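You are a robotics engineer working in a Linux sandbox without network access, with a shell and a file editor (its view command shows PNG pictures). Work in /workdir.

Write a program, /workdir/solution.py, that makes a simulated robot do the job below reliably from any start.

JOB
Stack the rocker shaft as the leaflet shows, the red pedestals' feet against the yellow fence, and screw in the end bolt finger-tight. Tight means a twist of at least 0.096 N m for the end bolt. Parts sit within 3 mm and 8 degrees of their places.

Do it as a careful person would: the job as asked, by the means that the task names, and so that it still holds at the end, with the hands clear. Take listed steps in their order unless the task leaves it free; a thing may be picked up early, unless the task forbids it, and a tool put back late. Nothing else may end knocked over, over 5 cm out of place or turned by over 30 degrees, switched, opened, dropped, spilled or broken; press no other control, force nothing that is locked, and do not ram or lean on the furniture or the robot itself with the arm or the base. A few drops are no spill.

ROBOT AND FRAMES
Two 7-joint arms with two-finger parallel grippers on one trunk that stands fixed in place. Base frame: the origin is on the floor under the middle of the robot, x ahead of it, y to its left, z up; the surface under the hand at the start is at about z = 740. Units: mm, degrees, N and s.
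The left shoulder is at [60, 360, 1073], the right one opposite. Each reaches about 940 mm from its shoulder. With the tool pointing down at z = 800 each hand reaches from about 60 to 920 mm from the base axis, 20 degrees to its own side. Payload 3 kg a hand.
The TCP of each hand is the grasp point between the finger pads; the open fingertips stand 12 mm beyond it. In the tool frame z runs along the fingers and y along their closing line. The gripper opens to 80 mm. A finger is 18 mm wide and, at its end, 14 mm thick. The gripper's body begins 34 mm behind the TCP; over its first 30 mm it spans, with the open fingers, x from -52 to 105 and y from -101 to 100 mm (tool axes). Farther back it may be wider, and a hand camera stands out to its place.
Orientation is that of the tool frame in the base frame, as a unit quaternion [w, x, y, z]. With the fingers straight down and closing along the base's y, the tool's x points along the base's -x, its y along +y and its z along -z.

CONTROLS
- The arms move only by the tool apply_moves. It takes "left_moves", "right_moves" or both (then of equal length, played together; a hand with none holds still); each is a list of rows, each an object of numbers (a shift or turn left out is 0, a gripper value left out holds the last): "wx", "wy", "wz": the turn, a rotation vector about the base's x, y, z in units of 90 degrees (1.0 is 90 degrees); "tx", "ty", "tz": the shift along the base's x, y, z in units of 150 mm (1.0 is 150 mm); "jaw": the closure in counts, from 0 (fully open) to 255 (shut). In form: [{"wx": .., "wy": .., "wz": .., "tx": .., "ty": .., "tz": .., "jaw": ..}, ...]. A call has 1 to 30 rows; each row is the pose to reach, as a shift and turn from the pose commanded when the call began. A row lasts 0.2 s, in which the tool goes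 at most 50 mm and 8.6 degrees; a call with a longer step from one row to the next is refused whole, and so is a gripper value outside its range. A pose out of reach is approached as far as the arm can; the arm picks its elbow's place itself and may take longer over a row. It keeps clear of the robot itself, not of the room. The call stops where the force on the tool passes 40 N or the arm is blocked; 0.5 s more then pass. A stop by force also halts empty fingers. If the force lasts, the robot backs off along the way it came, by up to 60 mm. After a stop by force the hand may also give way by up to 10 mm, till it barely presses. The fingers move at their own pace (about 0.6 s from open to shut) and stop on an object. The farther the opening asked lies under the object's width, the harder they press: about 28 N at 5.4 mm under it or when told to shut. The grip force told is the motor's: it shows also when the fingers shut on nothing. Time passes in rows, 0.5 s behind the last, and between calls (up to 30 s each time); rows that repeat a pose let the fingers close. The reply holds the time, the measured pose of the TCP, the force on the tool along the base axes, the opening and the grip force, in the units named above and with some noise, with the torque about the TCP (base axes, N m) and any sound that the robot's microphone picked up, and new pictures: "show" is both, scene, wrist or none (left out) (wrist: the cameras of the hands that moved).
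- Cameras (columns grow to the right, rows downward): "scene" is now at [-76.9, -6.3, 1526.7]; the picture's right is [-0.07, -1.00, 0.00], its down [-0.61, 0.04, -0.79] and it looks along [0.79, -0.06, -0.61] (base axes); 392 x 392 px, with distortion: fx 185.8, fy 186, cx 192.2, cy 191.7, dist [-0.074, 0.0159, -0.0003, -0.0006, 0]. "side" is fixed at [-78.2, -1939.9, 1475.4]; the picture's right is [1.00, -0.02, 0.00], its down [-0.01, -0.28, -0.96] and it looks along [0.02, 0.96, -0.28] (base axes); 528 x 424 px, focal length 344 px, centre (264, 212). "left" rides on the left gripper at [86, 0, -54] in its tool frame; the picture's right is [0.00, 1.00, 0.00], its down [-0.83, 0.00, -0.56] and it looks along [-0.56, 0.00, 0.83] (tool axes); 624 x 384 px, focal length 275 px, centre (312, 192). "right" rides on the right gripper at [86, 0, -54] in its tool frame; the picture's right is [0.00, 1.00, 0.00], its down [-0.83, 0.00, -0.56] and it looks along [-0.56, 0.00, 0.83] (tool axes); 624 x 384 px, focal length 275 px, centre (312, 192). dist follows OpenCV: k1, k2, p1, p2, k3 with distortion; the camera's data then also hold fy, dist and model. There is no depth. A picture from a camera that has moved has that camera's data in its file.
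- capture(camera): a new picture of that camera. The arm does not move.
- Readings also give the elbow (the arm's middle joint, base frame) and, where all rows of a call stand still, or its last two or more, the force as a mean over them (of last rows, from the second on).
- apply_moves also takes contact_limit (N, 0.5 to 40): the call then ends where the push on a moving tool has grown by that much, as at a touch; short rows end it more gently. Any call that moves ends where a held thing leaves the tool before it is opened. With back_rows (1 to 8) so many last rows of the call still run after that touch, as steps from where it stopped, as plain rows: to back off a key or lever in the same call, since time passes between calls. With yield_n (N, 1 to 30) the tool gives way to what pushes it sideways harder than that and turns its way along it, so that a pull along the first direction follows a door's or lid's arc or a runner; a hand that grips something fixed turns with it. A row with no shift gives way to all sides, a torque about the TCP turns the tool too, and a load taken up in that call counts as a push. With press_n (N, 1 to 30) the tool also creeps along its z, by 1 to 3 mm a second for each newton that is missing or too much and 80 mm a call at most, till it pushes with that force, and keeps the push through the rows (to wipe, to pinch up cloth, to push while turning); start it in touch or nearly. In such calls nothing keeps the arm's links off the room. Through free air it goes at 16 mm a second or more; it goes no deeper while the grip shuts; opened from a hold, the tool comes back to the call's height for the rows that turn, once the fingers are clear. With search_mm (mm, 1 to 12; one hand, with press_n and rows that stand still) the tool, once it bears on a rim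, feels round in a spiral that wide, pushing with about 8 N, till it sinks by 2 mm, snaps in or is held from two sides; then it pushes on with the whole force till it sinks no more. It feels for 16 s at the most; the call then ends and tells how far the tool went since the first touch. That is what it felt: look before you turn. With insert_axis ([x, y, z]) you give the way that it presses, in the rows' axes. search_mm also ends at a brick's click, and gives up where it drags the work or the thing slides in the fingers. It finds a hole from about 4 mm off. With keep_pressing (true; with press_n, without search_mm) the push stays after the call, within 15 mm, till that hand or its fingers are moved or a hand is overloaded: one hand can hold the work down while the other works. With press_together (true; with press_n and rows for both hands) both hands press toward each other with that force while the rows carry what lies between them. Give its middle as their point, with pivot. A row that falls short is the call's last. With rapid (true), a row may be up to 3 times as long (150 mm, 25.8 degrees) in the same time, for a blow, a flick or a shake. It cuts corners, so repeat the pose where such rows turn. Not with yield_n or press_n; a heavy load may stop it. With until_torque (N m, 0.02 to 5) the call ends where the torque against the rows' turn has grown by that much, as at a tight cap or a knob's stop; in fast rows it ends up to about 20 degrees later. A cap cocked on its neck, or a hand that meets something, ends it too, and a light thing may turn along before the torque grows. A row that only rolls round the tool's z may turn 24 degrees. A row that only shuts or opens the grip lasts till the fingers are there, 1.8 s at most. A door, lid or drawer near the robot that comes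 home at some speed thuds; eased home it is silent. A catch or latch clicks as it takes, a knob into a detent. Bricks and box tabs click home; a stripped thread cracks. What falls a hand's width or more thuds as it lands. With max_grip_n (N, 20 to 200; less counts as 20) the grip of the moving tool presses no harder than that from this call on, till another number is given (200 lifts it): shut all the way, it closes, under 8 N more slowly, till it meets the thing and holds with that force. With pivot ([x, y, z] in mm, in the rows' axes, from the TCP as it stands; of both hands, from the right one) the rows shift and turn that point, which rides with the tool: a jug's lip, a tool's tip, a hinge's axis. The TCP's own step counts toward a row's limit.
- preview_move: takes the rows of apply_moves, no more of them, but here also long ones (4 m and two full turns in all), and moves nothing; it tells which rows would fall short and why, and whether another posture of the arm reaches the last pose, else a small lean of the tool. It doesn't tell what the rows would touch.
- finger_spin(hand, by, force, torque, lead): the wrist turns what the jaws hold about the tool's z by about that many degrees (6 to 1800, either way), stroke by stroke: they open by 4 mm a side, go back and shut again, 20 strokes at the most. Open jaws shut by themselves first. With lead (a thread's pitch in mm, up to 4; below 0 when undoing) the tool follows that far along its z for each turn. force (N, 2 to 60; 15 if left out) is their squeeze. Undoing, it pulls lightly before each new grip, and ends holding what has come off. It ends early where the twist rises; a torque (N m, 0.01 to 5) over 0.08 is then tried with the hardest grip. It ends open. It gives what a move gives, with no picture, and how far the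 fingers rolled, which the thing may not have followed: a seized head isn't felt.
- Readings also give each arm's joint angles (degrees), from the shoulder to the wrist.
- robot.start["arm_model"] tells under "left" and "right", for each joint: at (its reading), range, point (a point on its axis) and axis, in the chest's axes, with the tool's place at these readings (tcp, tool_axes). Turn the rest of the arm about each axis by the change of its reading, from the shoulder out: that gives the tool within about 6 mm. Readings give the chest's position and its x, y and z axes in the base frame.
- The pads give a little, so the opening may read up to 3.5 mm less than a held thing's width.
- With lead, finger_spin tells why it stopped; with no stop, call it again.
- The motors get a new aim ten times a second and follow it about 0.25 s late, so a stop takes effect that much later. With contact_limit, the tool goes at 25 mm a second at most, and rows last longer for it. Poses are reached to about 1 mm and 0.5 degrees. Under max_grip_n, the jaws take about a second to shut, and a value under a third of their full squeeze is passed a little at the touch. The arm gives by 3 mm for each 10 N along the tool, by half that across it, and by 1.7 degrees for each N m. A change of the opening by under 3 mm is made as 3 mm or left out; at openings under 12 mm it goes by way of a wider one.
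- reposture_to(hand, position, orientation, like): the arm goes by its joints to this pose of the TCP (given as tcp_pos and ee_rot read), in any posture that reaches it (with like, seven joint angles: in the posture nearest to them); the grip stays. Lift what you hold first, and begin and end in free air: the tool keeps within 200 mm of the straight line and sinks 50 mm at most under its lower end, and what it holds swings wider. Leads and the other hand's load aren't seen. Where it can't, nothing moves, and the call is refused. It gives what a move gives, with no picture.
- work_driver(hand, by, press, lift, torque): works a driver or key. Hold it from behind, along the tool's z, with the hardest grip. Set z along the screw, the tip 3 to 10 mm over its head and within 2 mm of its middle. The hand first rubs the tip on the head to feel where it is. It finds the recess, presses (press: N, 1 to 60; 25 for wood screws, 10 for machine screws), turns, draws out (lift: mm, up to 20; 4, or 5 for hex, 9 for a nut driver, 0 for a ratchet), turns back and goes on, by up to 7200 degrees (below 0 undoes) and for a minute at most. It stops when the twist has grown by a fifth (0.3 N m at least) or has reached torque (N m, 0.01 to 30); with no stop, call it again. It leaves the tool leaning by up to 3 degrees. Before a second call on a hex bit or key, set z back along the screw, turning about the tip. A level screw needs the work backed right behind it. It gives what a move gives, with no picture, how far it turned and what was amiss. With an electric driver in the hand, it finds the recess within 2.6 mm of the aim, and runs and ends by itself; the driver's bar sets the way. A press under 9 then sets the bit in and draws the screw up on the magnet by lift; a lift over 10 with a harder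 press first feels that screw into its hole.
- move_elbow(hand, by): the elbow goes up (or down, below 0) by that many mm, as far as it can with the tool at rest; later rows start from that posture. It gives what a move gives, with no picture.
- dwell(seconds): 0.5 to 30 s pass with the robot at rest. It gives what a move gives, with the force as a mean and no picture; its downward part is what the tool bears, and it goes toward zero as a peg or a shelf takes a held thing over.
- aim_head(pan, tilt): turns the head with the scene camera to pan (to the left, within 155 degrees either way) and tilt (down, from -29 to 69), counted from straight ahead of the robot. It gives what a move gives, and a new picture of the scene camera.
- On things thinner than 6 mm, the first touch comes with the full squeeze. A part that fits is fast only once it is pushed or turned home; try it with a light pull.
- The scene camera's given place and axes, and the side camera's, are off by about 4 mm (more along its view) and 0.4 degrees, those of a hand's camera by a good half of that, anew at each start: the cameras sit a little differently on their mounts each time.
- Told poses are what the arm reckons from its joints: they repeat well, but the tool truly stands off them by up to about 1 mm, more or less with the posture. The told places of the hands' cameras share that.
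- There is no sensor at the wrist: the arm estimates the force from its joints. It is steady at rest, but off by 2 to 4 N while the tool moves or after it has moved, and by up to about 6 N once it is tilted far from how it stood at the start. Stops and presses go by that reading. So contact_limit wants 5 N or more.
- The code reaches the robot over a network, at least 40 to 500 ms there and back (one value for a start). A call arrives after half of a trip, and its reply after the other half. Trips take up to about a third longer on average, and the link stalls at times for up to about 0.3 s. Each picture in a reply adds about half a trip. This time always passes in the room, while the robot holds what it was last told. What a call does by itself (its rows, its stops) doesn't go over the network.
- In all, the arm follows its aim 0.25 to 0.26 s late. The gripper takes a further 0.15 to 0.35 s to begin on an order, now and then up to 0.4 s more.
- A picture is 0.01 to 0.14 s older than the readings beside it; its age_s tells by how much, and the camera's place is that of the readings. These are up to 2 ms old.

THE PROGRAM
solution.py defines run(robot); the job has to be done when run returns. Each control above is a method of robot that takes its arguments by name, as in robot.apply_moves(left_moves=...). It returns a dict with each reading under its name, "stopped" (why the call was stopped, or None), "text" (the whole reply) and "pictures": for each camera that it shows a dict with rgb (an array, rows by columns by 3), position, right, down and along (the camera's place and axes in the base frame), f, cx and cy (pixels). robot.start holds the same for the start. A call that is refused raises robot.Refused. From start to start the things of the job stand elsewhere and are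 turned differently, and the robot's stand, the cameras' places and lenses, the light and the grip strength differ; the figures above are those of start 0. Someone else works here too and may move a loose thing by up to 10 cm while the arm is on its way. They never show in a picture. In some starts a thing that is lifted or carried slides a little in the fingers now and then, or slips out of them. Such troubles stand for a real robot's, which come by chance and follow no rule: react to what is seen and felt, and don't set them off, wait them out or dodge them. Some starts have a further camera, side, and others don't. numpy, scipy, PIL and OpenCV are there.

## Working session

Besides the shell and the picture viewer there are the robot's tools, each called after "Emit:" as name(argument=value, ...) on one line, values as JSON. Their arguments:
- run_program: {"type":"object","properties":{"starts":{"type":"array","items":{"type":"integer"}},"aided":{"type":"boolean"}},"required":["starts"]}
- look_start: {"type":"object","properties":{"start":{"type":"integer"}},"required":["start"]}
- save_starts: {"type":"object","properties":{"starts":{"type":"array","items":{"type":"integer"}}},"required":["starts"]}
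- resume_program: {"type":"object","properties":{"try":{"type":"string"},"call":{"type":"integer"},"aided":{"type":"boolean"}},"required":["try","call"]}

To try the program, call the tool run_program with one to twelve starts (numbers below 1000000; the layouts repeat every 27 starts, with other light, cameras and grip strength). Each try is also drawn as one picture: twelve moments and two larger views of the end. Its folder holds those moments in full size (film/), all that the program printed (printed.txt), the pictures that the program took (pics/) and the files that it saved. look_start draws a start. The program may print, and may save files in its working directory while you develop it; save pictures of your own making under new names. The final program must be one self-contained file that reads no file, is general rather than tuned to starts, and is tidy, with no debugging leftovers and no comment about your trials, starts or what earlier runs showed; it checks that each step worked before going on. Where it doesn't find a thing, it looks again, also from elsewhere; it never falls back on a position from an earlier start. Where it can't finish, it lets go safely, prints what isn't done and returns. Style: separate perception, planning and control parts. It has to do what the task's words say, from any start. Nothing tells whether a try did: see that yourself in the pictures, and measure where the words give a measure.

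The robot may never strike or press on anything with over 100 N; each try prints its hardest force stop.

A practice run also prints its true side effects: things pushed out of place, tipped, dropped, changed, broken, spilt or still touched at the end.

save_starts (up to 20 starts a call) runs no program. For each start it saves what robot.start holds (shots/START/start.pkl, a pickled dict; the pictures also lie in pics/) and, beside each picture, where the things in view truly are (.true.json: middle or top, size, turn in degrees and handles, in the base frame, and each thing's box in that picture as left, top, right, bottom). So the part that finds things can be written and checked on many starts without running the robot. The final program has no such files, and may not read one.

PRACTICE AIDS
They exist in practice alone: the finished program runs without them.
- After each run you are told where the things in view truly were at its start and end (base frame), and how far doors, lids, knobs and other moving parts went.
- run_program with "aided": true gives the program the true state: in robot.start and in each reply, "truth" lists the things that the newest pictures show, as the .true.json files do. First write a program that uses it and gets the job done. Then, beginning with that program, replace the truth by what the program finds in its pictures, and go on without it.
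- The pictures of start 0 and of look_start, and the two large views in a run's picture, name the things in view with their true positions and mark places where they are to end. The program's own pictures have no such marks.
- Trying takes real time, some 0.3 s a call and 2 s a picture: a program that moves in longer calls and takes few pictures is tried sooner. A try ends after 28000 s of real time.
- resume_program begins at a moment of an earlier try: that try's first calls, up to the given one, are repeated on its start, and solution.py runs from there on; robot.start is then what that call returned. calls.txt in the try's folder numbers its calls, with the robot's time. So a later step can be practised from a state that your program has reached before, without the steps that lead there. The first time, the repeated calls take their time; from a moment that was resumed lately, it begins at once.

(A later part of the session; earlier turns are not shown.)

Emit:
run_program(starts=[1,2,3,5,6,7,8,9,10,11,12,13], aided=true)

```text
start 1: the program ran to its end; ended at 42 s after 13 calls; force stops 0; side effects: none; picture: runs/018_start1/film.png
truly, at the start (base frame, mm): exhaust rocker middle [520.0, 139.0, 747.0], turned -175.0 degrees; rocker pedestal middle [715.0, -206.0, 749.0], turned -130.0 degrees; intake rocker middle [600.0, 65.0, 747.0], turned 70.0 degrees; spacer spring middle [668.0, -131.0, 750.0], turned -108.0 degrees; intake rocker middle [639.0, 178.0, 747.0], turned -50.0 degrees; rocker pedestal middle [712.0, -281.0, 749.0], turned 176.0 degrees; exhaust rocker middle [706.0, 81.0, 747.0], turned 150.0 degrees; copper ring middle [563.0, -68.0, 766.0], turned -78.0 degrees; oil feed banjo middle [688.0, -430.0, 745.0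], turned 94.0 degrees; copper ring middle [571.0, -118.0, 766.0], turned -87.0 degrees; exhaust rocker middle [795.0, 63.0, 747.0], turned -65.0 degrees; rocker pedestal middle [857.0, -125.0, 749.0], turned -30.0 degrees; intake rocker middle [711.0, 211.0, 747.0], turned -92.0 degrees; spacer spring middle [794.0, -198.0, 750.0], turned 117.0 degrees; intake rocker middle [877.0, -33.0, 747.0], turned 60.0 degrees; rocker pedestal middle [793.0, -282.0, 749.0], turned -64.0 degrees
truly, at the end (base frame, mm): exhaust rocker middle [520.0, 139.0, 747.0], turned -175.0 degrees; rocker pedestal middle [715.0, -206.0, 749.0], turned -130.0 degrees; intake rocker middle [600.0, 65.0, 747.0], turned 70.0 degrees; spacer spring middle [668.0, -131.0, 750.0], turned -108.0 degrees; intake rocker middle [639.0, 178.0, 747.0], turned -50.0 degrees; rocker pedestal middle [712.0, -281.0, 749.0], turned 176.0 degrees; exhaust rocker middle [706.0, 81.0, 747.0], turned 150.0 degrees; copper ring middle [563.0, -68.0, 766.0], turned -78.0 degrees; oil feed banjo middle [688.0, -430.0, 745.0], turned 94.0 degrees; copper ring middle [571.0, -118.0, 766.0], turned -87.0 degrees; exhaust rocker middle [795.0, 63.0, 747.0], turned -65.0 degrees; rocker pedestal middle [857.0, -125.0, 749.0], turned -30.0 degrees; intake rocker middle [711.0, 211.0, 747.0], turned -92.0 degrees; spacer spring middle [794.0, -198.0, 750.0], turned 117.0 degrees; intake rocker middle [877.0, -33.0, 747.0], turned 60.0 degrees; rocker pedestal middle [793.0, -282.0, 749.0], turned -64.0 degrees
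left [ 0.   0.1 -0.7 -0.2  0.1 -0.1] 0.99 [760. -48.]
right [-0.1 -2.4 -5.6 -0.1  0.1  0.1] 0.99 [760. -52.]

start 2: the program ran to its end; ended at 43 s after 13 calls; force stops 0; side effects: none; picture: runs/018_start2/film.png
truly, at the start (base frame, mm): exhaust rocker middle [620.0, 54.0, 747.0], turned -81.0 degrees; rocker pedestal middle [624.0, -96.0, 749.0], turned 119.0 degrees; intake rocker middle [469.0, 20.0, 747.0], turned -85.0 degrees; spacer spring middle [698.0, -319.0, 750.0], turned 128.0 degrees; intake rocker middle [644.0, 195.0, 747.0], turned -90.0 degrees; rocker pedestal middle [633.0, -266.0, 749.0], turned -69.0 degrees; exhaust rocker middle [675.0, 55.0, 747.0], turned -95.0 degrees; copper ring middle [519.0, -63.0, 766.0], turned -105.0 degrees; oil feed banjo middle [788.0, -370.0, 745.0], turned 151.0 degrees; copper ring middle [503.0, -110.0, 766.0], turned -114.0 degrees; exhaust rocker middle [747.0, 32.0, 747.0], turned 161.0 degrees; rocker pedestal middle [802.0, -122.0, 749.0], turned 123.0 degrees; intake rocker middle [735.0, 198.0, 747.0], turned 89.0 degrees; spacer spring middle [626.0, -422.0, 750.0], turned 129.0 degrees; intake rocker middle [817.0, 5.0, 747.0], turned 95.0 degrees; rocker pedestal middle [719.0, -187.0, 749.0], turned -159.0 degrees
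truly, at the end (base frame, mm): exhaust rocker middle [620.0, 54.0, 747.0], turned -81.0 degrees; rocker pedestal middle [624.0, -96.0, 749.0], turned 119.0 degrees; intake rocker middle [469.0, 20.0, 747.0], turned -85.0 degrees; spacer spring middle [698.0, -319.0, 750.0], turned 128.0 degrees; intake rocker middle [644.0, 195.0, 747.0], turned -90.0 degrees; rocker pedestal middle [633.0, -266.0, 749.0], turned -69.0 degrees; exhaust rocker middle [675.0, 55.0, 747.0], turned -95.0 degrees; copper ring middle [519.0, -63.0, 766.0], turned -105.0 degrees; oil feed banjo middle [788.0, -370.0, 745.0], turned 151.0 degrees; copper ring middle [503.0, -110.0, 766.0], turned -114.0 degrees; exhaust rocker middle [747.0, 32.0, 747.0], turned 161.0 degrees; rocker pedestal middle [802.0, -122.0, 749.0], turned 123.0 degrees; intake rocker middle [735.0, 198.0, 747.0], turned 89.0 degrees; spacer spring middle [626.0, -422.0, 750.0], turned 129.0 degrees; intake rocker middle [817.0, 5.0, 747.0], turned 95.0 degrees; rocker pedestal middle [719.0, -187.0, 749.0], turned -159.0 degrees
left [-0.8  1.3 -4.  -0.   0.1  0.2] 1.0 [712. -48.]
right [ 1.8 -0.9  2.2  0.  -0.2  0.1] 1.0 [711. -51.]

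start 3: the program ran to its end; ended at 40 s after 13 calls; force stops 0; side effects: none; picture: runs/018_start3/film.png
truly, at the start (base frame, mm): exhaust rocker middle [571.0, 148.0, 747.0], turned 163.0 degrees; rocker pedestal middle [697.0, -135.0, 749.0], turned -109.0 degrees; intake rocker middle [620.0, 26.0, 747.0], turned -94.0 degrees; spacer spring middle [777.0, -337.0, 750.0], turned 62.0 degrees; intake rocker middle [645.0, 247.0, 747.0], turned -112.0 degrees; rocker pedestal middle [664.0, -233.0, 749.0], turned -75.0 degrees; exhaust rocker middle [661.0, 121.0, 747.0], turned -76.0 degrees; copper ring middle [467.0, -17.0, 766.0], turned -69.0 degrees; oil feed banjo middle [635.0, -319.0, 745.0], turned 42.0 degrees; copper ring middle [481.0, -65.0, 766.0], turned -78.0 degrees; exhaust rocker middle [750.0, 129.0, 747.0], turned -88.0 degrees; rocker pedestal middle [803.0, -119.0, 749.0], turned 25.0 degrees; intake rocker middle [756.0, 238.0, 747.0], turned -81.0 degrees; spacer spring middle [599.0, -63.0, 750.0], turned -169.0 degrees; intake rocker middle [812.0, -38.0, 747.0], turned -174.0 degrees; rocker pedestal middle [812.0, -248.0, 749.0], turned -74.0 degrees
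truly, at the end (base frame, mm): exhaust rocker middle [571.0, 148.0, 747.0], turned 163.0 degrees; rocker pedestal middle [697.0, -135.0, 749.0], turned -109.0 degrees; intake rocker middle [620.0, 26.0, 747.0], turned -94.0 degrees; spacer spring middle [777.0, -337.0, 750.0], turned 62.0 degrees; intake rocker middle [645.0, 247.0, 747.0], turned -112.0 degrees; rocker pedestal middle [664.0, -233.0, 749.0], turned -75.0 degrees; exhaust rocker middle [661.0, 121.0, 747.0], turned -76.0 degrees; copper ring middle [467.0, -17.0, 766.0], turned -69.0 degrees; oil feed banjo middle [635.0, -319.0, 745.0], turned 42.0 degrees; copper ring middle [481.0, -65.0, 766.0], turned -78.0 degrees; exhaust rocker middle [750.0, 129.0, 747.0], turned -88.0 degrees; rocker pedestal middle [803.0, -119.0, 749.0], turned 25.0 degrees; intake rocker middle [756.0, 238.0, 747.0], turned -81.0 degrees; spacer spring middle [599.0, -63.0, 750.0], turned -169.0 degrees; intake rocker middle [812.0, -38.0, 747.0], turned -174.0 degrees; rocker pedestal middle [812.0, -248.0, 749.0], turned -74.0 degrees
left [ 1.  -0.4  2.9 -0.3 -0.1  0. ] 1.0 [708.   0.]
right [-0.1  1.5  0.4 -0.  -0.1 -0.1] 1.0 [708.   0.]

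start 5: the program ran to its end; ended at 46 s after 13 calls; force stops 0; side effects: none; picture: runs/018_start5/film.png
truly, at the start (base frame, mm): exhaust rocker middle [427.0, 24.0, 747.0], turned 23.0 degrees; rocker pedestal middle [607.0, -191.0, 749.0], turned -83.0 degrees; intake rocker middle [549.0, 51.0, 747.0], turned -169.0 degrees; intake rocker middle [585.0, 155.0, 747.0], turned 70.0 degrees; rocker pedestal middle [646.0, -335.0, 749.0], turned -126.0 degrees; exhaust rocker middle [580.0, -36.0, 747.0], turned -98.0 degrees; copper ring middle [463.0, -127.0, 766.0], turned -120.0 degrees; oil feed banjo middle [749.0, -307.0, 745.0], turned 51.0 degrees; copper ring middle [435.0, -169.0, 766.0], turned -129.0 degrees; exhaust rocker middle [686.0, 36.0, 747.0], turned 87.0 degrees; rocker pedestal middle [752.0, -102.0, 749.0], turned 124.0 degrees; intake rocker middle [654.0, 141.0, 747.0], turned -84.0 degrees; spacer spring middle [791.0, -470.0, 750.0], turned -75.0 degrees; intake rocker middle [759.0, -6.0, 747.0], turned -126.0 degrees; rocker pedestal middle [674.0, -254.0, 749.0], turned 13.0 degrees; exhaust rocker middle [691.0, 210.0, 747.0], turned -179.0 degrees
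truly, at the end (base frame, mm): exhaust rocker middle [427.0, 24.0, 747.0], turned 23.0 degrees; rocker pedestal middle [607.0, -191.0, 749.0], turned -83.0 degrees; intake rocker middle [549.0, 51.0, 747.0], turned -169.0 degrees; spacer spring middle [405.0, -369.0, 750.0], turned 111.0 degrees; intake rocker middle [585.0, 155.0, 747.0], turned 70.0 degrees; rocker pedestal middle [646.0, -335.0, 749.0], turned -126.0 degrees; exhaust rocker middle [580.0, -36.0, 747.0], turned -98.0 degrees; copper ring middle [463.0, -127.0, 766.0], turned -120.0 degrees; oil feed banjo middle [749.0, -307.0, 745.0], turned 51.0 degrees; copper ring middle [435.0, -169.0, 766.0], turned -129.0 degrees; exhaust rocker middle [686.0, 36.0, 747.0], turned 87.0 degrees; rocker pedestal middle [752.0, -102.0, 749.0], turned 124.0 degrees; intake rocker middle [654.0, 141.0, 747.0], turned -84.0 degrees; spacer spring middle [791.0, -470.0, 750.0], turned -75.0 degrees; intake rocker middle [759.0, -6.0, 747.0], turned -126.0 degrees; rocker pedestal middle [674.0, -254.0, 749.0], turned 13.0 degrees
left [-0.1 -2.2 -2.3 -0.3  0.1  0.1] 0.96 [660. -98.]
right [ 0.7 -0.9 -1.6 -0.1  0.1  0.2] 0.97 [ 660. -100.]

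start 6: the program ran to its end; ended at 41 s after 13 calls; force stops 0; side effects: none; picture: runs/018_start6/film.png
truly, at the start (base frame, mm): exhaust rocker middle [597.0, 220.0, 747.0], turned -159.0 degrees; rocker pedestal middle [665.0, -237.0, 749.0], turned 55.0 degrees; intake rocker middle [572.0, 42.0, 747.0], turned 156.0 degrees; spacer spring middle [826.0, -287.0, 750.0], turned 82.0 degrees; intake rocker middle [646.0, 124.0, 747.0], turned -100.0 degrees; rocker pedestal middle [679.0, -333.0, 749.0], turned -104.0 degrees; exhaust rocker middle [566.0, -121.0, 747.0], turned 66.0 degrees; copper ring middle [544.0, -236.0, 766.0], turned -87.0 degrees; oil feed banjo middle [860.0, -190.0, 745.0], turned -176.0 degrees; copper ring middle [543.0, -286.0, 766.0], turned -96.0 degrees; exhaust rocker middle [668.0, 1.0, 747.0], turned -82.0 degrees; rocker pedestal middle [800.0, -123.0, 749.0], turned 15.0 degrees; intake rocker middle [742.0, 168.0, 747.0], turned -112.0 degrees; spacer spring middle [705.0, -408.0, 750.0], turned -10.0 degrees; intake rocker middle [737.0, 51.0, 747.0], turned -58.0 degrees; rocker pedestal middle [773.0, -240.0, 749.0], turned 160.0 degrees
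truly, at the end (base frame, mm): exhaust rocker middle [597.0, 220.0, 747.0], turned -159.0 degrees; rocker pedestal middle [665.0, -237.0, 749.0], turned 55.0 degrees; intake rocker middle [572.0, 42.0, 747.0], turned 156.0 degrees; spacer spring middle [826.0, -287.0, 750.0], turned 82.0 degrees; intake rocker middle [646.0, 124.0, 747.0], turned -100.0 degrees; rocker pedestal middle [679.0, -333.0, 749.0], turned -104.0 degrees; exhaust rocker middle [566.0, -121.0, 747.0], turned 66.0 degrees; copper ring middle [544.0, -236.0, 766.0], turned -87.0 degrees; oil feed banjo middle [860.0, -190.0, 745.0], turned -176.0 degrees; copper ring middle [543.0, -286.0, 766.0], turned -96.0 degrees; exhaust rocker middle [668.0, 1.0, 747.0], turned -82.0 degrees; rocker pedestal middle [800.0, -123.0, 749.0], turned 15.0 degrees; intake rocker middle [742.0, 168.0, 747.0], turned -112.0 degrees; spacer spring middle [705.0, -408.0, 750.0], turned -10.0 degrees; intake rocker middle [737.0, 51.0, 747.0], turned -58.0 degrees; rocker pedestal middle [773.0, -240.0, 749.0], turned 160.0 degrees
left [ 0.3 -0.4 -1.5 -0.1 -0.1  0.1] 1.0 [708. -96.]
right [-0.3 -2.   5.7 -0.1 -0.1  0. ] 1.0 [ 708. -100.]

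start 7: the program ran to its end; ended at 47 s after 13 calls; force stops 0; side effects: none; picture: runs/018_start7/film.png
truly, at the start (base frame, mm): exhaust rocker middle [588.0, 154.0, 747.0], turned -105.0 degrees; rocker pedestal middle [730.0, -197.0, 749.0], turned 1.0 degrees; intake rocker middle [550.0, -41.0, 747.0], turned 134.0 degrees; spacer spring middle [704.0, -475.0, 750.0], turned -168.0 degrees; intake rocker middle [574.0, 62.0, 747.0], turned -81.0 degrees; rocker pedestal middle [624.0, -277.0, 749.0], turned -168.0 degrees; exhaust rocker middle [670.0, 0.0, 747.0], turned -50.0 degrees; copper ring middle [491.0, -161.0, 766.0], turned -86.0 degrees; oil feed banjo middle [634.0, -86.0, 745.0], turned -176.0 degrees; copper ring middle [492.0, -211.0, 766.0], turned -95.0 degrees; exhaust rocker middle [746.0, 34.0, 747.0], turned -86.0 degrees; rocker pedestal middle [793.0, -276.0, 749.0], turned -165.0 degrees; intake rocker middle [666.0, 133.0, 747.0], turned -93.0 degrees; spacer spring middle [805.0, -204.0, 750.0], turned 47.0 degrees; intake rocker middle [821.0, -59.0, 747.0], turned -85.0 degrees; rocker pedestal middle [661.0, -377.0, 749.0], turned 56.0 degrees
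truly, at the end (base frame, mm): exhaust rocker middle [588.0, 154.0, 747.0], turned -105.0 degrees; rocker pedestal middle [730.0, -197.0, 749.0], turned 1.0 degrees; intake rocker middle [550.0, -41.0, 747.0], turned 134.0 degrees; spacer spring middle [704.0, -475.0, 750.0], turned -168.0 degrees; intake rocker middle [574.0, 62.0, 747.0], turned -81.0 degrees; rocker pedestal middle [624.0, -277.0, 749.0], turned -168.0 degrees; exhaust rocker middle [670.0, 0.0, 747.0], turned -50.0 degrees; copper ring middle [491.0, -161.0, 766.0], turned -86.0 degrees; oil feed banjo middle [634.0, -86.0, 745.0], turned -176.0 degrees; copper ring middle [492.0, -211.0, 766.0], turned -95.0 degrees; exhaust rocker middle [746.0, 34.0, 747.0], turned -86.0 degrees; rocker pedestal middle [793.0, -276.0, 749.0], turned -165.0 degrees; intake rocker middle [666.0, 133.0, 747.0], turned -93.0 degrees; spacer spring middle [805.0, -204.0, 750.0], turned 47.0 degrees; intake rocker middle [821.0, -59.0, 747.0], turned -85.0 degrees; rocker pedestal middle [661.0, -377.0, 749.0], turned 56.0 degrees
left [-1.2 -1.4 -3.8  0.1 -0.  -0.2] 0.99 [710. -98.]
right [-0.8 -1.5 -0.2  0.2 -0.1 -0.1] 0.93 [ 710. -100.]

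start 8: the program ran to its end; ended at 40 s after 13 calls; force stops 0; side effects: none; picture: runs/018_start8/film.png
truly, at the start (base frame, mm): exhaust rocker middle [413.0, 54.0, 747.0], turned 121.0 degrees; rocker pedestal middle [547.0, -140.0, 749.0], turned -96.0 degrees; intake rocker middle [551.0, 37.0, 747.0], turned -126.0 degrees; spacer spring middle [488.0, 47.0, 750.0], turned -142.0 degrees; intake rocker middle [508.0, 190.0, 747.0], turned -62.0 degrees; rocker pedestal middle [555.0, -259.0, 749.0], turned 163.0 degrees; exhaust rocker middle [614.0, 161.0, 747.0], turned -80.0 degrees; copper ring middle [450.0, -33.0, 766.0], turned -77.0 degrees; oil feed banjo middle [561.0, -379.0, 745.0], turned 90.0 degrees; copper ring middle [458.0, -83.0, 766.0], turned -86.0 degrees; exhaust rocker middle [686.0, 94.0, 747.0], turned 59.0 degrees; rocker pedestal middle [639.0, -129.0, 749.0], turned -87.0 degrees; intake rocker middle [651.0, 273.0, 747.0], turned -96.0 degrees; spacer spring middle [469.0, -251.0, 750.0], turned -16.0 degrees; intake rocker middle [784.0, 10.0, 747.0], turned 59.0 degrees; rocker pedestal middle [712.0, -292.0, 749.0], turned 84.0 degrees
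truly, at the end (base frame, mm): exhaust rocker middle [413.0, 54.0, 747.0], turned 121.0 degrees; rocker pedestal middle [547.0, -140.0, 749.0], turned -96.0 degrees; intake rocker middle [551.0, 37.0, 747.0], turned -126.0 degrees; spacer spring middle [488.0, 47.0, 750.0], turned -142.0 degrees; intake rocker middle [508.0, 190.0, 747.0], turned -62.0 degrees; rocker pedestal middle [555.0, -259.0, 749.0], turned 163.0 degrees; exhaust rocker middle [614.0, 161.0, 747.0], turned -80.0 degrees; copper ring middle [450.0, -33.0, 766.0], turned -77.0 degrees; oil feed banjo middle [561.0, -379.0, 745.0], turned 90.0 degrees; copper ring middle [458.0, -83.0, 766.0], turned -86.0 degrees; exhaust rocker middle [686.0, 94.0, 747.0], turned 59.0 degrees; rocker pedestal middle [639.0, -129.0, 749.0], turned -87.0 degrees; intake rocker middle [651.0, 273.0, 747.0], turned -96.0 degrees; spacer spring middle [469.0, -251.0, 750.0], turned -16.0 degrees; intake rocker middle [784.0, 10.0, 747.0], turned 59.0 degrees; rocker pedestal middle [712.0, -292.0, 749.0], turned 84.0 degrees
left [-2.   1.7 -4.6 -0.1  0.1  0.3] 0.9 [660.   0.]
right [ 1.4  0.6  0.6 -0.3  0.   0.2] 0.97 [660.   0.]

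start 9: the program ran to its end; ended at 42 s after 13 calls; force stops 0; side effects: none; picture: runs/018_start9/film.png
truly, at the start (base frame, mm): exhaust rocker middle [460.0, -2.0, 747.0], turned -147.0 degrees; rocker pedestal middle [730.0, -236.0, 749.0], turned -150.0 degrees; intake rocker middle [558.0, -59.0, 747.0], turned -90.0 degrees; spacer spring middle [516.0, -279.0, 750.0], turned 4.0 degrees; intake rocker middle [557.0, 126.0, 747.0], turned -126.0 degrees; rocker pedestal middle [691.0, -310.0, 749.0], turned -158.0 degrees; exhaust rocker middle [624.0, 6.0, 747.0], turned 47.0 degrees; copper ring middle [605.0, -180.0, 766.0], turned -84.0 degrees; oil feed banjo middle [436.0, -201.0, 745.0], turned -72.0 degrees; copper ring middle [607.0, -230.0, 766.0], turned -93.0 degrees; exhaust rocker middle [753.0, 33.0, 747.0], turned 138.0 degrees; rocker pedestal middle [826.0, -232.0, 749.0], turned 142.0 degrees; intake rocker middle [621.0, 131.0, 747.0], turned -92.0 degrees; spacer spring middle [573.0, -444.0, 750.0], turned 115.0 degrees; intake rocker middle [800.0, -123.0, 747.0], turned 94.0 degrees; rocker pedestal middle [718.0, -384.0, 749.0], turned -41.0 degrees
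truly, at the end (base frame, mm): exhaust rocker middle [460.0, -2.0, 747.0], turned -147.0 degrees; rocker pedestal middle [730.0, -236.0, 749.0], turned -150.0 degrees; intake rocker middle [558.0, -59.0, 747.0], turned -90.0 degrees; spacer spring middle [516.0, -279.0, 750.0], turned 4.0 degrees; intake rocker middle [557.0, 126.0, 747.0], turned -126.0 degrees; rocker pedestal middle [691.0, -310.0, 749.0], turned -158.0 degrees; exhaust rocker middle [624.0, 6.0, 747.0], turned 47.0 degrees; copper ring middle [605.0, -180.0, 766.0], turned -84.0 degrees; oil feed banjo middle [436.0, -201.0, 745.0], turned -72.0 degrees; copper ring middle [607.0, -230.0, 766.0], turned -93.0 degrees; exhaust rocker middle [753.0, 33.0, 747.0], turned 138.0 degrees; rocker pedestal middle [826.0, -232.0, 749.0], turned 142.0 degrees; intake rocker middle [621.0, 131.0, 747.0], turned -92.0 degrees; spacer spring middle [573.0, -444.0, 750.0], turned 115.0 degrees; intake rocker middle [800.0, -123.0, 747.0], turned 94.0 degrees; rocker pedestal middle [718.0, -384.0, 749.0], turned -41.0 degrees
left [-0.8 -1.1 -2.9 -0.1  0.2 -0.2] 0.99 [712. -96.]
right [-2.3  0.8  1.4 -0.1 -0.   0.1] 0.97 [ 712. -100.]

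start 10: the program ran to its end; ended at 41 s after 13 calls; force stops 0; side effects: none; picture: runs/018_start10/film.png
truly, at the start (base frame, mm): exhaust rocker middle [548.0, 284.0, 747.0], turned -63.0 degrees; rocker pedestal middle [688.0, -36.0, 749.0], turned -117.0 degrees; intake rocker middle [527.0, 141.0, 747.0], turned -115.0 degrees; spacer spring middle [725.0, -265.0, 750.0], turned 64.0 degrees; intake rocker middle [645.0, 287.0, 747.0], turned -95.0 degrees; rocker pedestal middle [713.0, -170.0, 749.0], turned -147.0 degrees; exhaust rocker middle [642.0, 167.0, 747.0], turned 151.0 degrees; copper ring middle [605.0, -52.0, 766.0], turned -86.0 degrees; oil feed banjo middle [522.0, -80.0, 745.0], turned 42.0 degrees; copper ring middle [606.0, -102.0, 766.0], turned -95.0 degrees; exhaust rocker middle [742.0, 181.0, 747.0], turned 130.0 degrees; rocker pedestal middle [815.0, -11.0, 749.0], turned 9.0 degrees; intake rocker middle [713.0, 312.0, 747.0], turned -94.0 degrees; spacer spring middle [576.0, 13.0, 750.0], turned -123.0 degrees; intake rocker middle [827.0, 119.0, 747.0], turned -116.0 degrees; rocker pedestal middle [785.0, -88.0, 749.0], turned 87.0 degrees
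truly, at the end (base frame, mm): exhaust rocker middle [548.0, 284.0, 747.0], turned -63.0 degrees; rocker pedestal middle [688.0, -36.0, 749.0], turned -117.0 degrees; intake rocker middle [527.0, 141.0, 747.0], turned -115.0 degrees; spacer spring middle [725.0, -265.0, 750.0], turned 64.0 degrees; intake rocker middle [645.0, 287.0, 747.0], turned -95.0 degrees; rocker pedestal middle [713.0, -170.0, 749.0], turned -147.0 degrees; exhaust rocker middle [642.0, 167.0, 747.0], turned 151.0 degrees; copper ring middle [605.0, -52.0, 766.0], turned -86.0 degrees; oil feed banjo middle [522.0, -80.0, 745.0], turned 42.0 degrees; copper ring middle [606.0, -102.0, 766.0], turned -95.0 degrees; exhaust rocker middle [742.0, 181.0, 747.0], turned 130.0 degrees; rocker pedestal middle [815.0, -11.0, 749.0], turned 9.0 degrees; intake rocker middle [713.0, 312.0, 747.0], turned -94.0 degrees; spacer spring middle [576.0, 13.0, 750.0], turned -123.0 degrees; intake rocker middle [827.0, 119.0, 747.0], turned -116.0 degrees; rocker pedestal middle [785.0, -88.0, 749.0], turned 87.0 degrees
left [-1.8  0.4 -0.1 -0.1 -0.   0.1] 1.0 [712.  52.]
right [ 0.8  1.1  2.8 -0.1 -0.1 -0. ] 0.99 [712.  52.]

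start 11: the program ran to its end; ended at 40 s after 13 calls; force stops 0; side effects: none; picture: runs/018_start11/film.png
truly, at the start (base frame, mm): exhaust rocker middle [423.0, 94.0, 747.0], turned -129.0 degrees; rocker pedestal middle [631.0, -153.0, 749.0], turned -90.0 degrees; intake rocker middle [472.0, -44.0, 747.0], turned -170.0 degrees; spacer spring middle [622.0, -307.0, 750.0], turned 45.0 degrees; intake rocker middle [549.0, 95.0, 747.0], turned -90.0 degrees; rocker pedestal middle [636.0, -229.0, 749.0], turned 156.0 degrees; exhaust rocker middle [610.0, 49.0, 747.0], turned -121.0 degrees; copper ring middle [535.0, -152.0, 766.0], turned -78.0 degrees; oil feed banjo middle [755.0, -340.0, 745.0], turned 3.0 degrees; copper ring middle [542.0, -201.0, 766.0], turned -87.0 degrees; exhaust rocker middle [697.0, 44.0, 747.0], turned -90.0 degrees; rocker pedestal middle [725.0, -162.0, 749.0], turned 144.0 degrees; intake rocker middle [582.0, 200.0, 747.0], turned -93.0 degrees; spacer spring middle [399.0, -160.0, 750.0], turned -62.0 degrees; intake rocker middle [765.0, 0.0, 747.0], turned -164.0 degrees; rocker pedestal middle [736.0, -274.0, 749.0], turned -97.0 degrees
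truly, at the end (base frame, mm): exhaust rocker middle [423.0, 94.0, 747.0], turned -129.0 degrees; rocker pedestal middle [631.0, -153.0, 749.0], turned -90.0 degrees; intake rocker middle [472.0, -44.0, 747.0], turned -170.0 degrees; spacer spring middle [622.0, -307.0, 750.0], turned 45.0 degrees; intake rocker middle [549.0, 95.0, 747.0], turned -90.0 degrees; rocker pedestal middle [636.0, -229.0, 749.0], turned 156.0 degrees; exhaust rocker middle [610.0, 49.0, 747.0], turned -121.0 degrees; copper ring middle [535.0, -152.0, 766.0], turned -78.0 degrees; oil feed banjo middle [755.0, -340.0, 745.0], turned 3.0 degrees; copper ring middle [542.0, -201.0, 766.0], turned -87.0 degrees; exhaust rocker middle [697.0, 44.0, 747.0], turned -90.0 degrees; rocker pedestal middle [725.0, -162.0, 749.0], turned 144.0 degrees; intake rocker middle [582.0, 200.0, 747.0], turned -93.0 degrees; spacer spring middle [399.0, -160.0, 750.0], turned -62.0 degrees; intake rocker middle [765.0, 0.0, 747.0], turned -164.0 degrees; rocker pedestal middle [736.0, -274.0, 749.0], turned -97.0 degrees
left [-0.4  0.9 -4.3  0.1  0.   0. ] 0.98 [660. -48.]
right [-2.1  0.7 -3.7 -0.3  0.1 -0.1] 0.95 [660. -50.]

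start 12: the program ran to its end; ended at 45 s after 13 calls; force stops 0; side effects: none; picture: runs/018_start12/film.png
truly, at the start (base frame, mm): exhaust rocker middle [514.0, 97.0, 747.0], turned 16.0 degrees; rocker pedestal middle [577.0, -148.0, 749.0], turned -112.0 degrees; intake rocker middle [544.0, -28.0, 747.0], turned 52.0 degrees; spacer spring middle [779.0, -83.0, 750.0], turned 170.0 degrees; intake rocker middle [524.0, 234.0, 747.0], turned -114.0 degrees; rocker pedestal middle [604.0, -226.0, 749.0], turned -90.0 degrees; exhaust rocker middle [632.0, 113.0, 747.0], turned -101.0 degrees; copper ring middle [455.0, -20.0, 766.0], turned -92.0 degrees; oil feed banjo middle [863.0, -21.0, 745.0], turned -8.0 degrees; exhaust rocker middle [723.0, 97.0, 747.0], turned 112.0 degrees; rocker pedestal middle [671.0, -225.0, 749.0], turned 73.0 degrees; intake rocker middle [676.0, 212.0, 747.0], turned 114.0 degrees; spacer spring middle [710.0, -391.0, 750.0], turned -29.0 degrees; intake rocker middle [759.0, 6.0, 747.0], turned -154.0 degrees; rocker pedestal middle [666.0, -298.0, 749.0], turned -168.0 degrees; exhaust rocker middle [777.0, 257.0, 747.0], turned -132.0 degrees
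truly, at the end (base frame, mm): exhaust rocker middle [514.0, 97.0, 747.0], turned 16.0 degrees; rocker pedestal middle [577.0, -148.0, 749.0], turned -112.0 degrees; intake rocker middle [544.0, -28.0, 747.0], turned 52.0 degrees; spacer spring middle [779.0, -83.0, 750.0], turned 170.0 degrees; intake rocker middle [524.0, 234.0, 747.0], turned -114.0 degrees; rocker pedestal middle [604.0, -226.0, 749.0], turned -90.0 degrees; exhaust rocker middle [632.0, 113.0, 747.0], turned -101.0 degrees; copper ring middle [455.0, -20.0, 766.0], turned -92.0 degrees; oil feed banjo middle [863.0, -21.0, 745.0], turned -8.0 degrees; copper ring middle [450.0, -70.0, 766.0], turned -101.0 degrees; exhaust rocker middle [723.0, 97.0, 747.0], turned 112.0 degrees; rocker pedestal middle [671.0, -225.0, 749.0], turned 73.0 degrees; intake rocker middle [676.0, 212.0, 747.0], turned 114.0 degrees; spacer spring middle [710.0, -391.0, 750.0], turned -29.0 degrees; intake rocker middle [759.0, 6.0, 747.0], turned -154.0 degrees; rocker pedestal middle [666.0, -298.0, 749.0], turned -168.0 degrees
left [ 0.5  1.8  1.9  0.2  0.1 -0.1] 0.94 [660.   0.]
right [ 0.8 -0.8  1.1 -0.3  0.2  0. ] 0.99 [660.   0.]

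start 13: the program ran to its end; ended at 43 s after 13 calls; force stops 0; side effects: none; picture: runs/018_start13/film.png
truly, at the start (base frame, mm): exhaust rocker middle [525.0, 235.0, 747.0], turned -55.0 degrees; rocker pedestal middle [690.0, -150.0, 749.0], turned 123.0 degrees; intake rocker middle [593.0, 104.0, 747.0], turned 8.0 degrees; spacer spring middle [842.0, -259.0, 750.0], turned 39.0 degrees; intake rocker middle [663.0, 229.0, 747.0], turned -90.0 degrees; rocker pedestal middle [617.0, -240.0, 749.0], turned 73.0 degrees; exhaust rocker middle [668.0, 142.0, 747.0], turned -95.0 degrees; copper ring middle [523.0, -10.0, 766.0], turned -64.0 degrees; oil feed banjo middle [676.0, -311.0, 745.0], turned 112.0 degrees; copper ring middle [542.0, -56.0, 766.0], turned -73.0 degrees; exhaust rocker middle [747.0, 94.0, 747.0], turned 90.0 degrees; rocker pedestal middle [813.0, -96.0, 749.0], turned 160.0 degrees; intake rocker middle [736.0, 227.0, 747.0], turned 45.0 degrees; spacer spring middle [805.0, -342.0, 750.0], turned -53.0 degrees; intake rocker middle [804.0, 71.0, 747.0], turned -82.0 degrees; rocker pedestal middle [689.0, -219.0, 749.0], turned -109.0 degrees
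truly, at the end (base frame, mm): exhaust rocker middle [525.0, 235.0, 747.0], turned -55.0 degrees; rocker pedestal middle [690.0, -150.0, 749.0], turned 123.0 degrees; intake rocker middle [593.0, 104.0, 747.0], turned 8.0 degrees; spacer spring middle [842.0, -259.0, 750.0], turned 39.0 degrees; intake rocker middle [663.0, 229.0, 747.0], turned -90.0 degrees; rocker pedestal middle [617.0, -240.0, 749.0], turned 73.0 degrees; exhaust rocker middle [668.0, 142.0, 747.0], turned -95.0 degrees; copper ring middle [523.0, -10.0, 766.0], turned -64.0 degrees; oil feed banjo middle [676.0, -311.0, 745.0], turned 112.0 degrees; copper ring middle [542.0, -56.0, 766.0], turned -73.0 degrees; exhaust rocker middle [747.0, 94.0, 747.0], turned 90.0 degrees; rocker pedestal middle [813.0, -96.0, 749.0], turned 160.0 degrees; intake rocker middle [736.0, 227.0, 747.0], turned 45.0 degrees; spacer spring middle [805.0, -342.0, 750.0], turned -53.0 degrees; intake rocker middle [804.0, 71.0, 747.0], turned -82.0 degrees; rocker pedestal middle [689.0, -219.0, 749.0], turned -109.0 degrees
left [-0.7 -3.3 -2.7 -0.4  0.3  0. ] 0.99 [708.   0.]
right [ 1.7  2.6 -0.3  0.1 -0.   0.1] 0.98 [708.   0.]
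```

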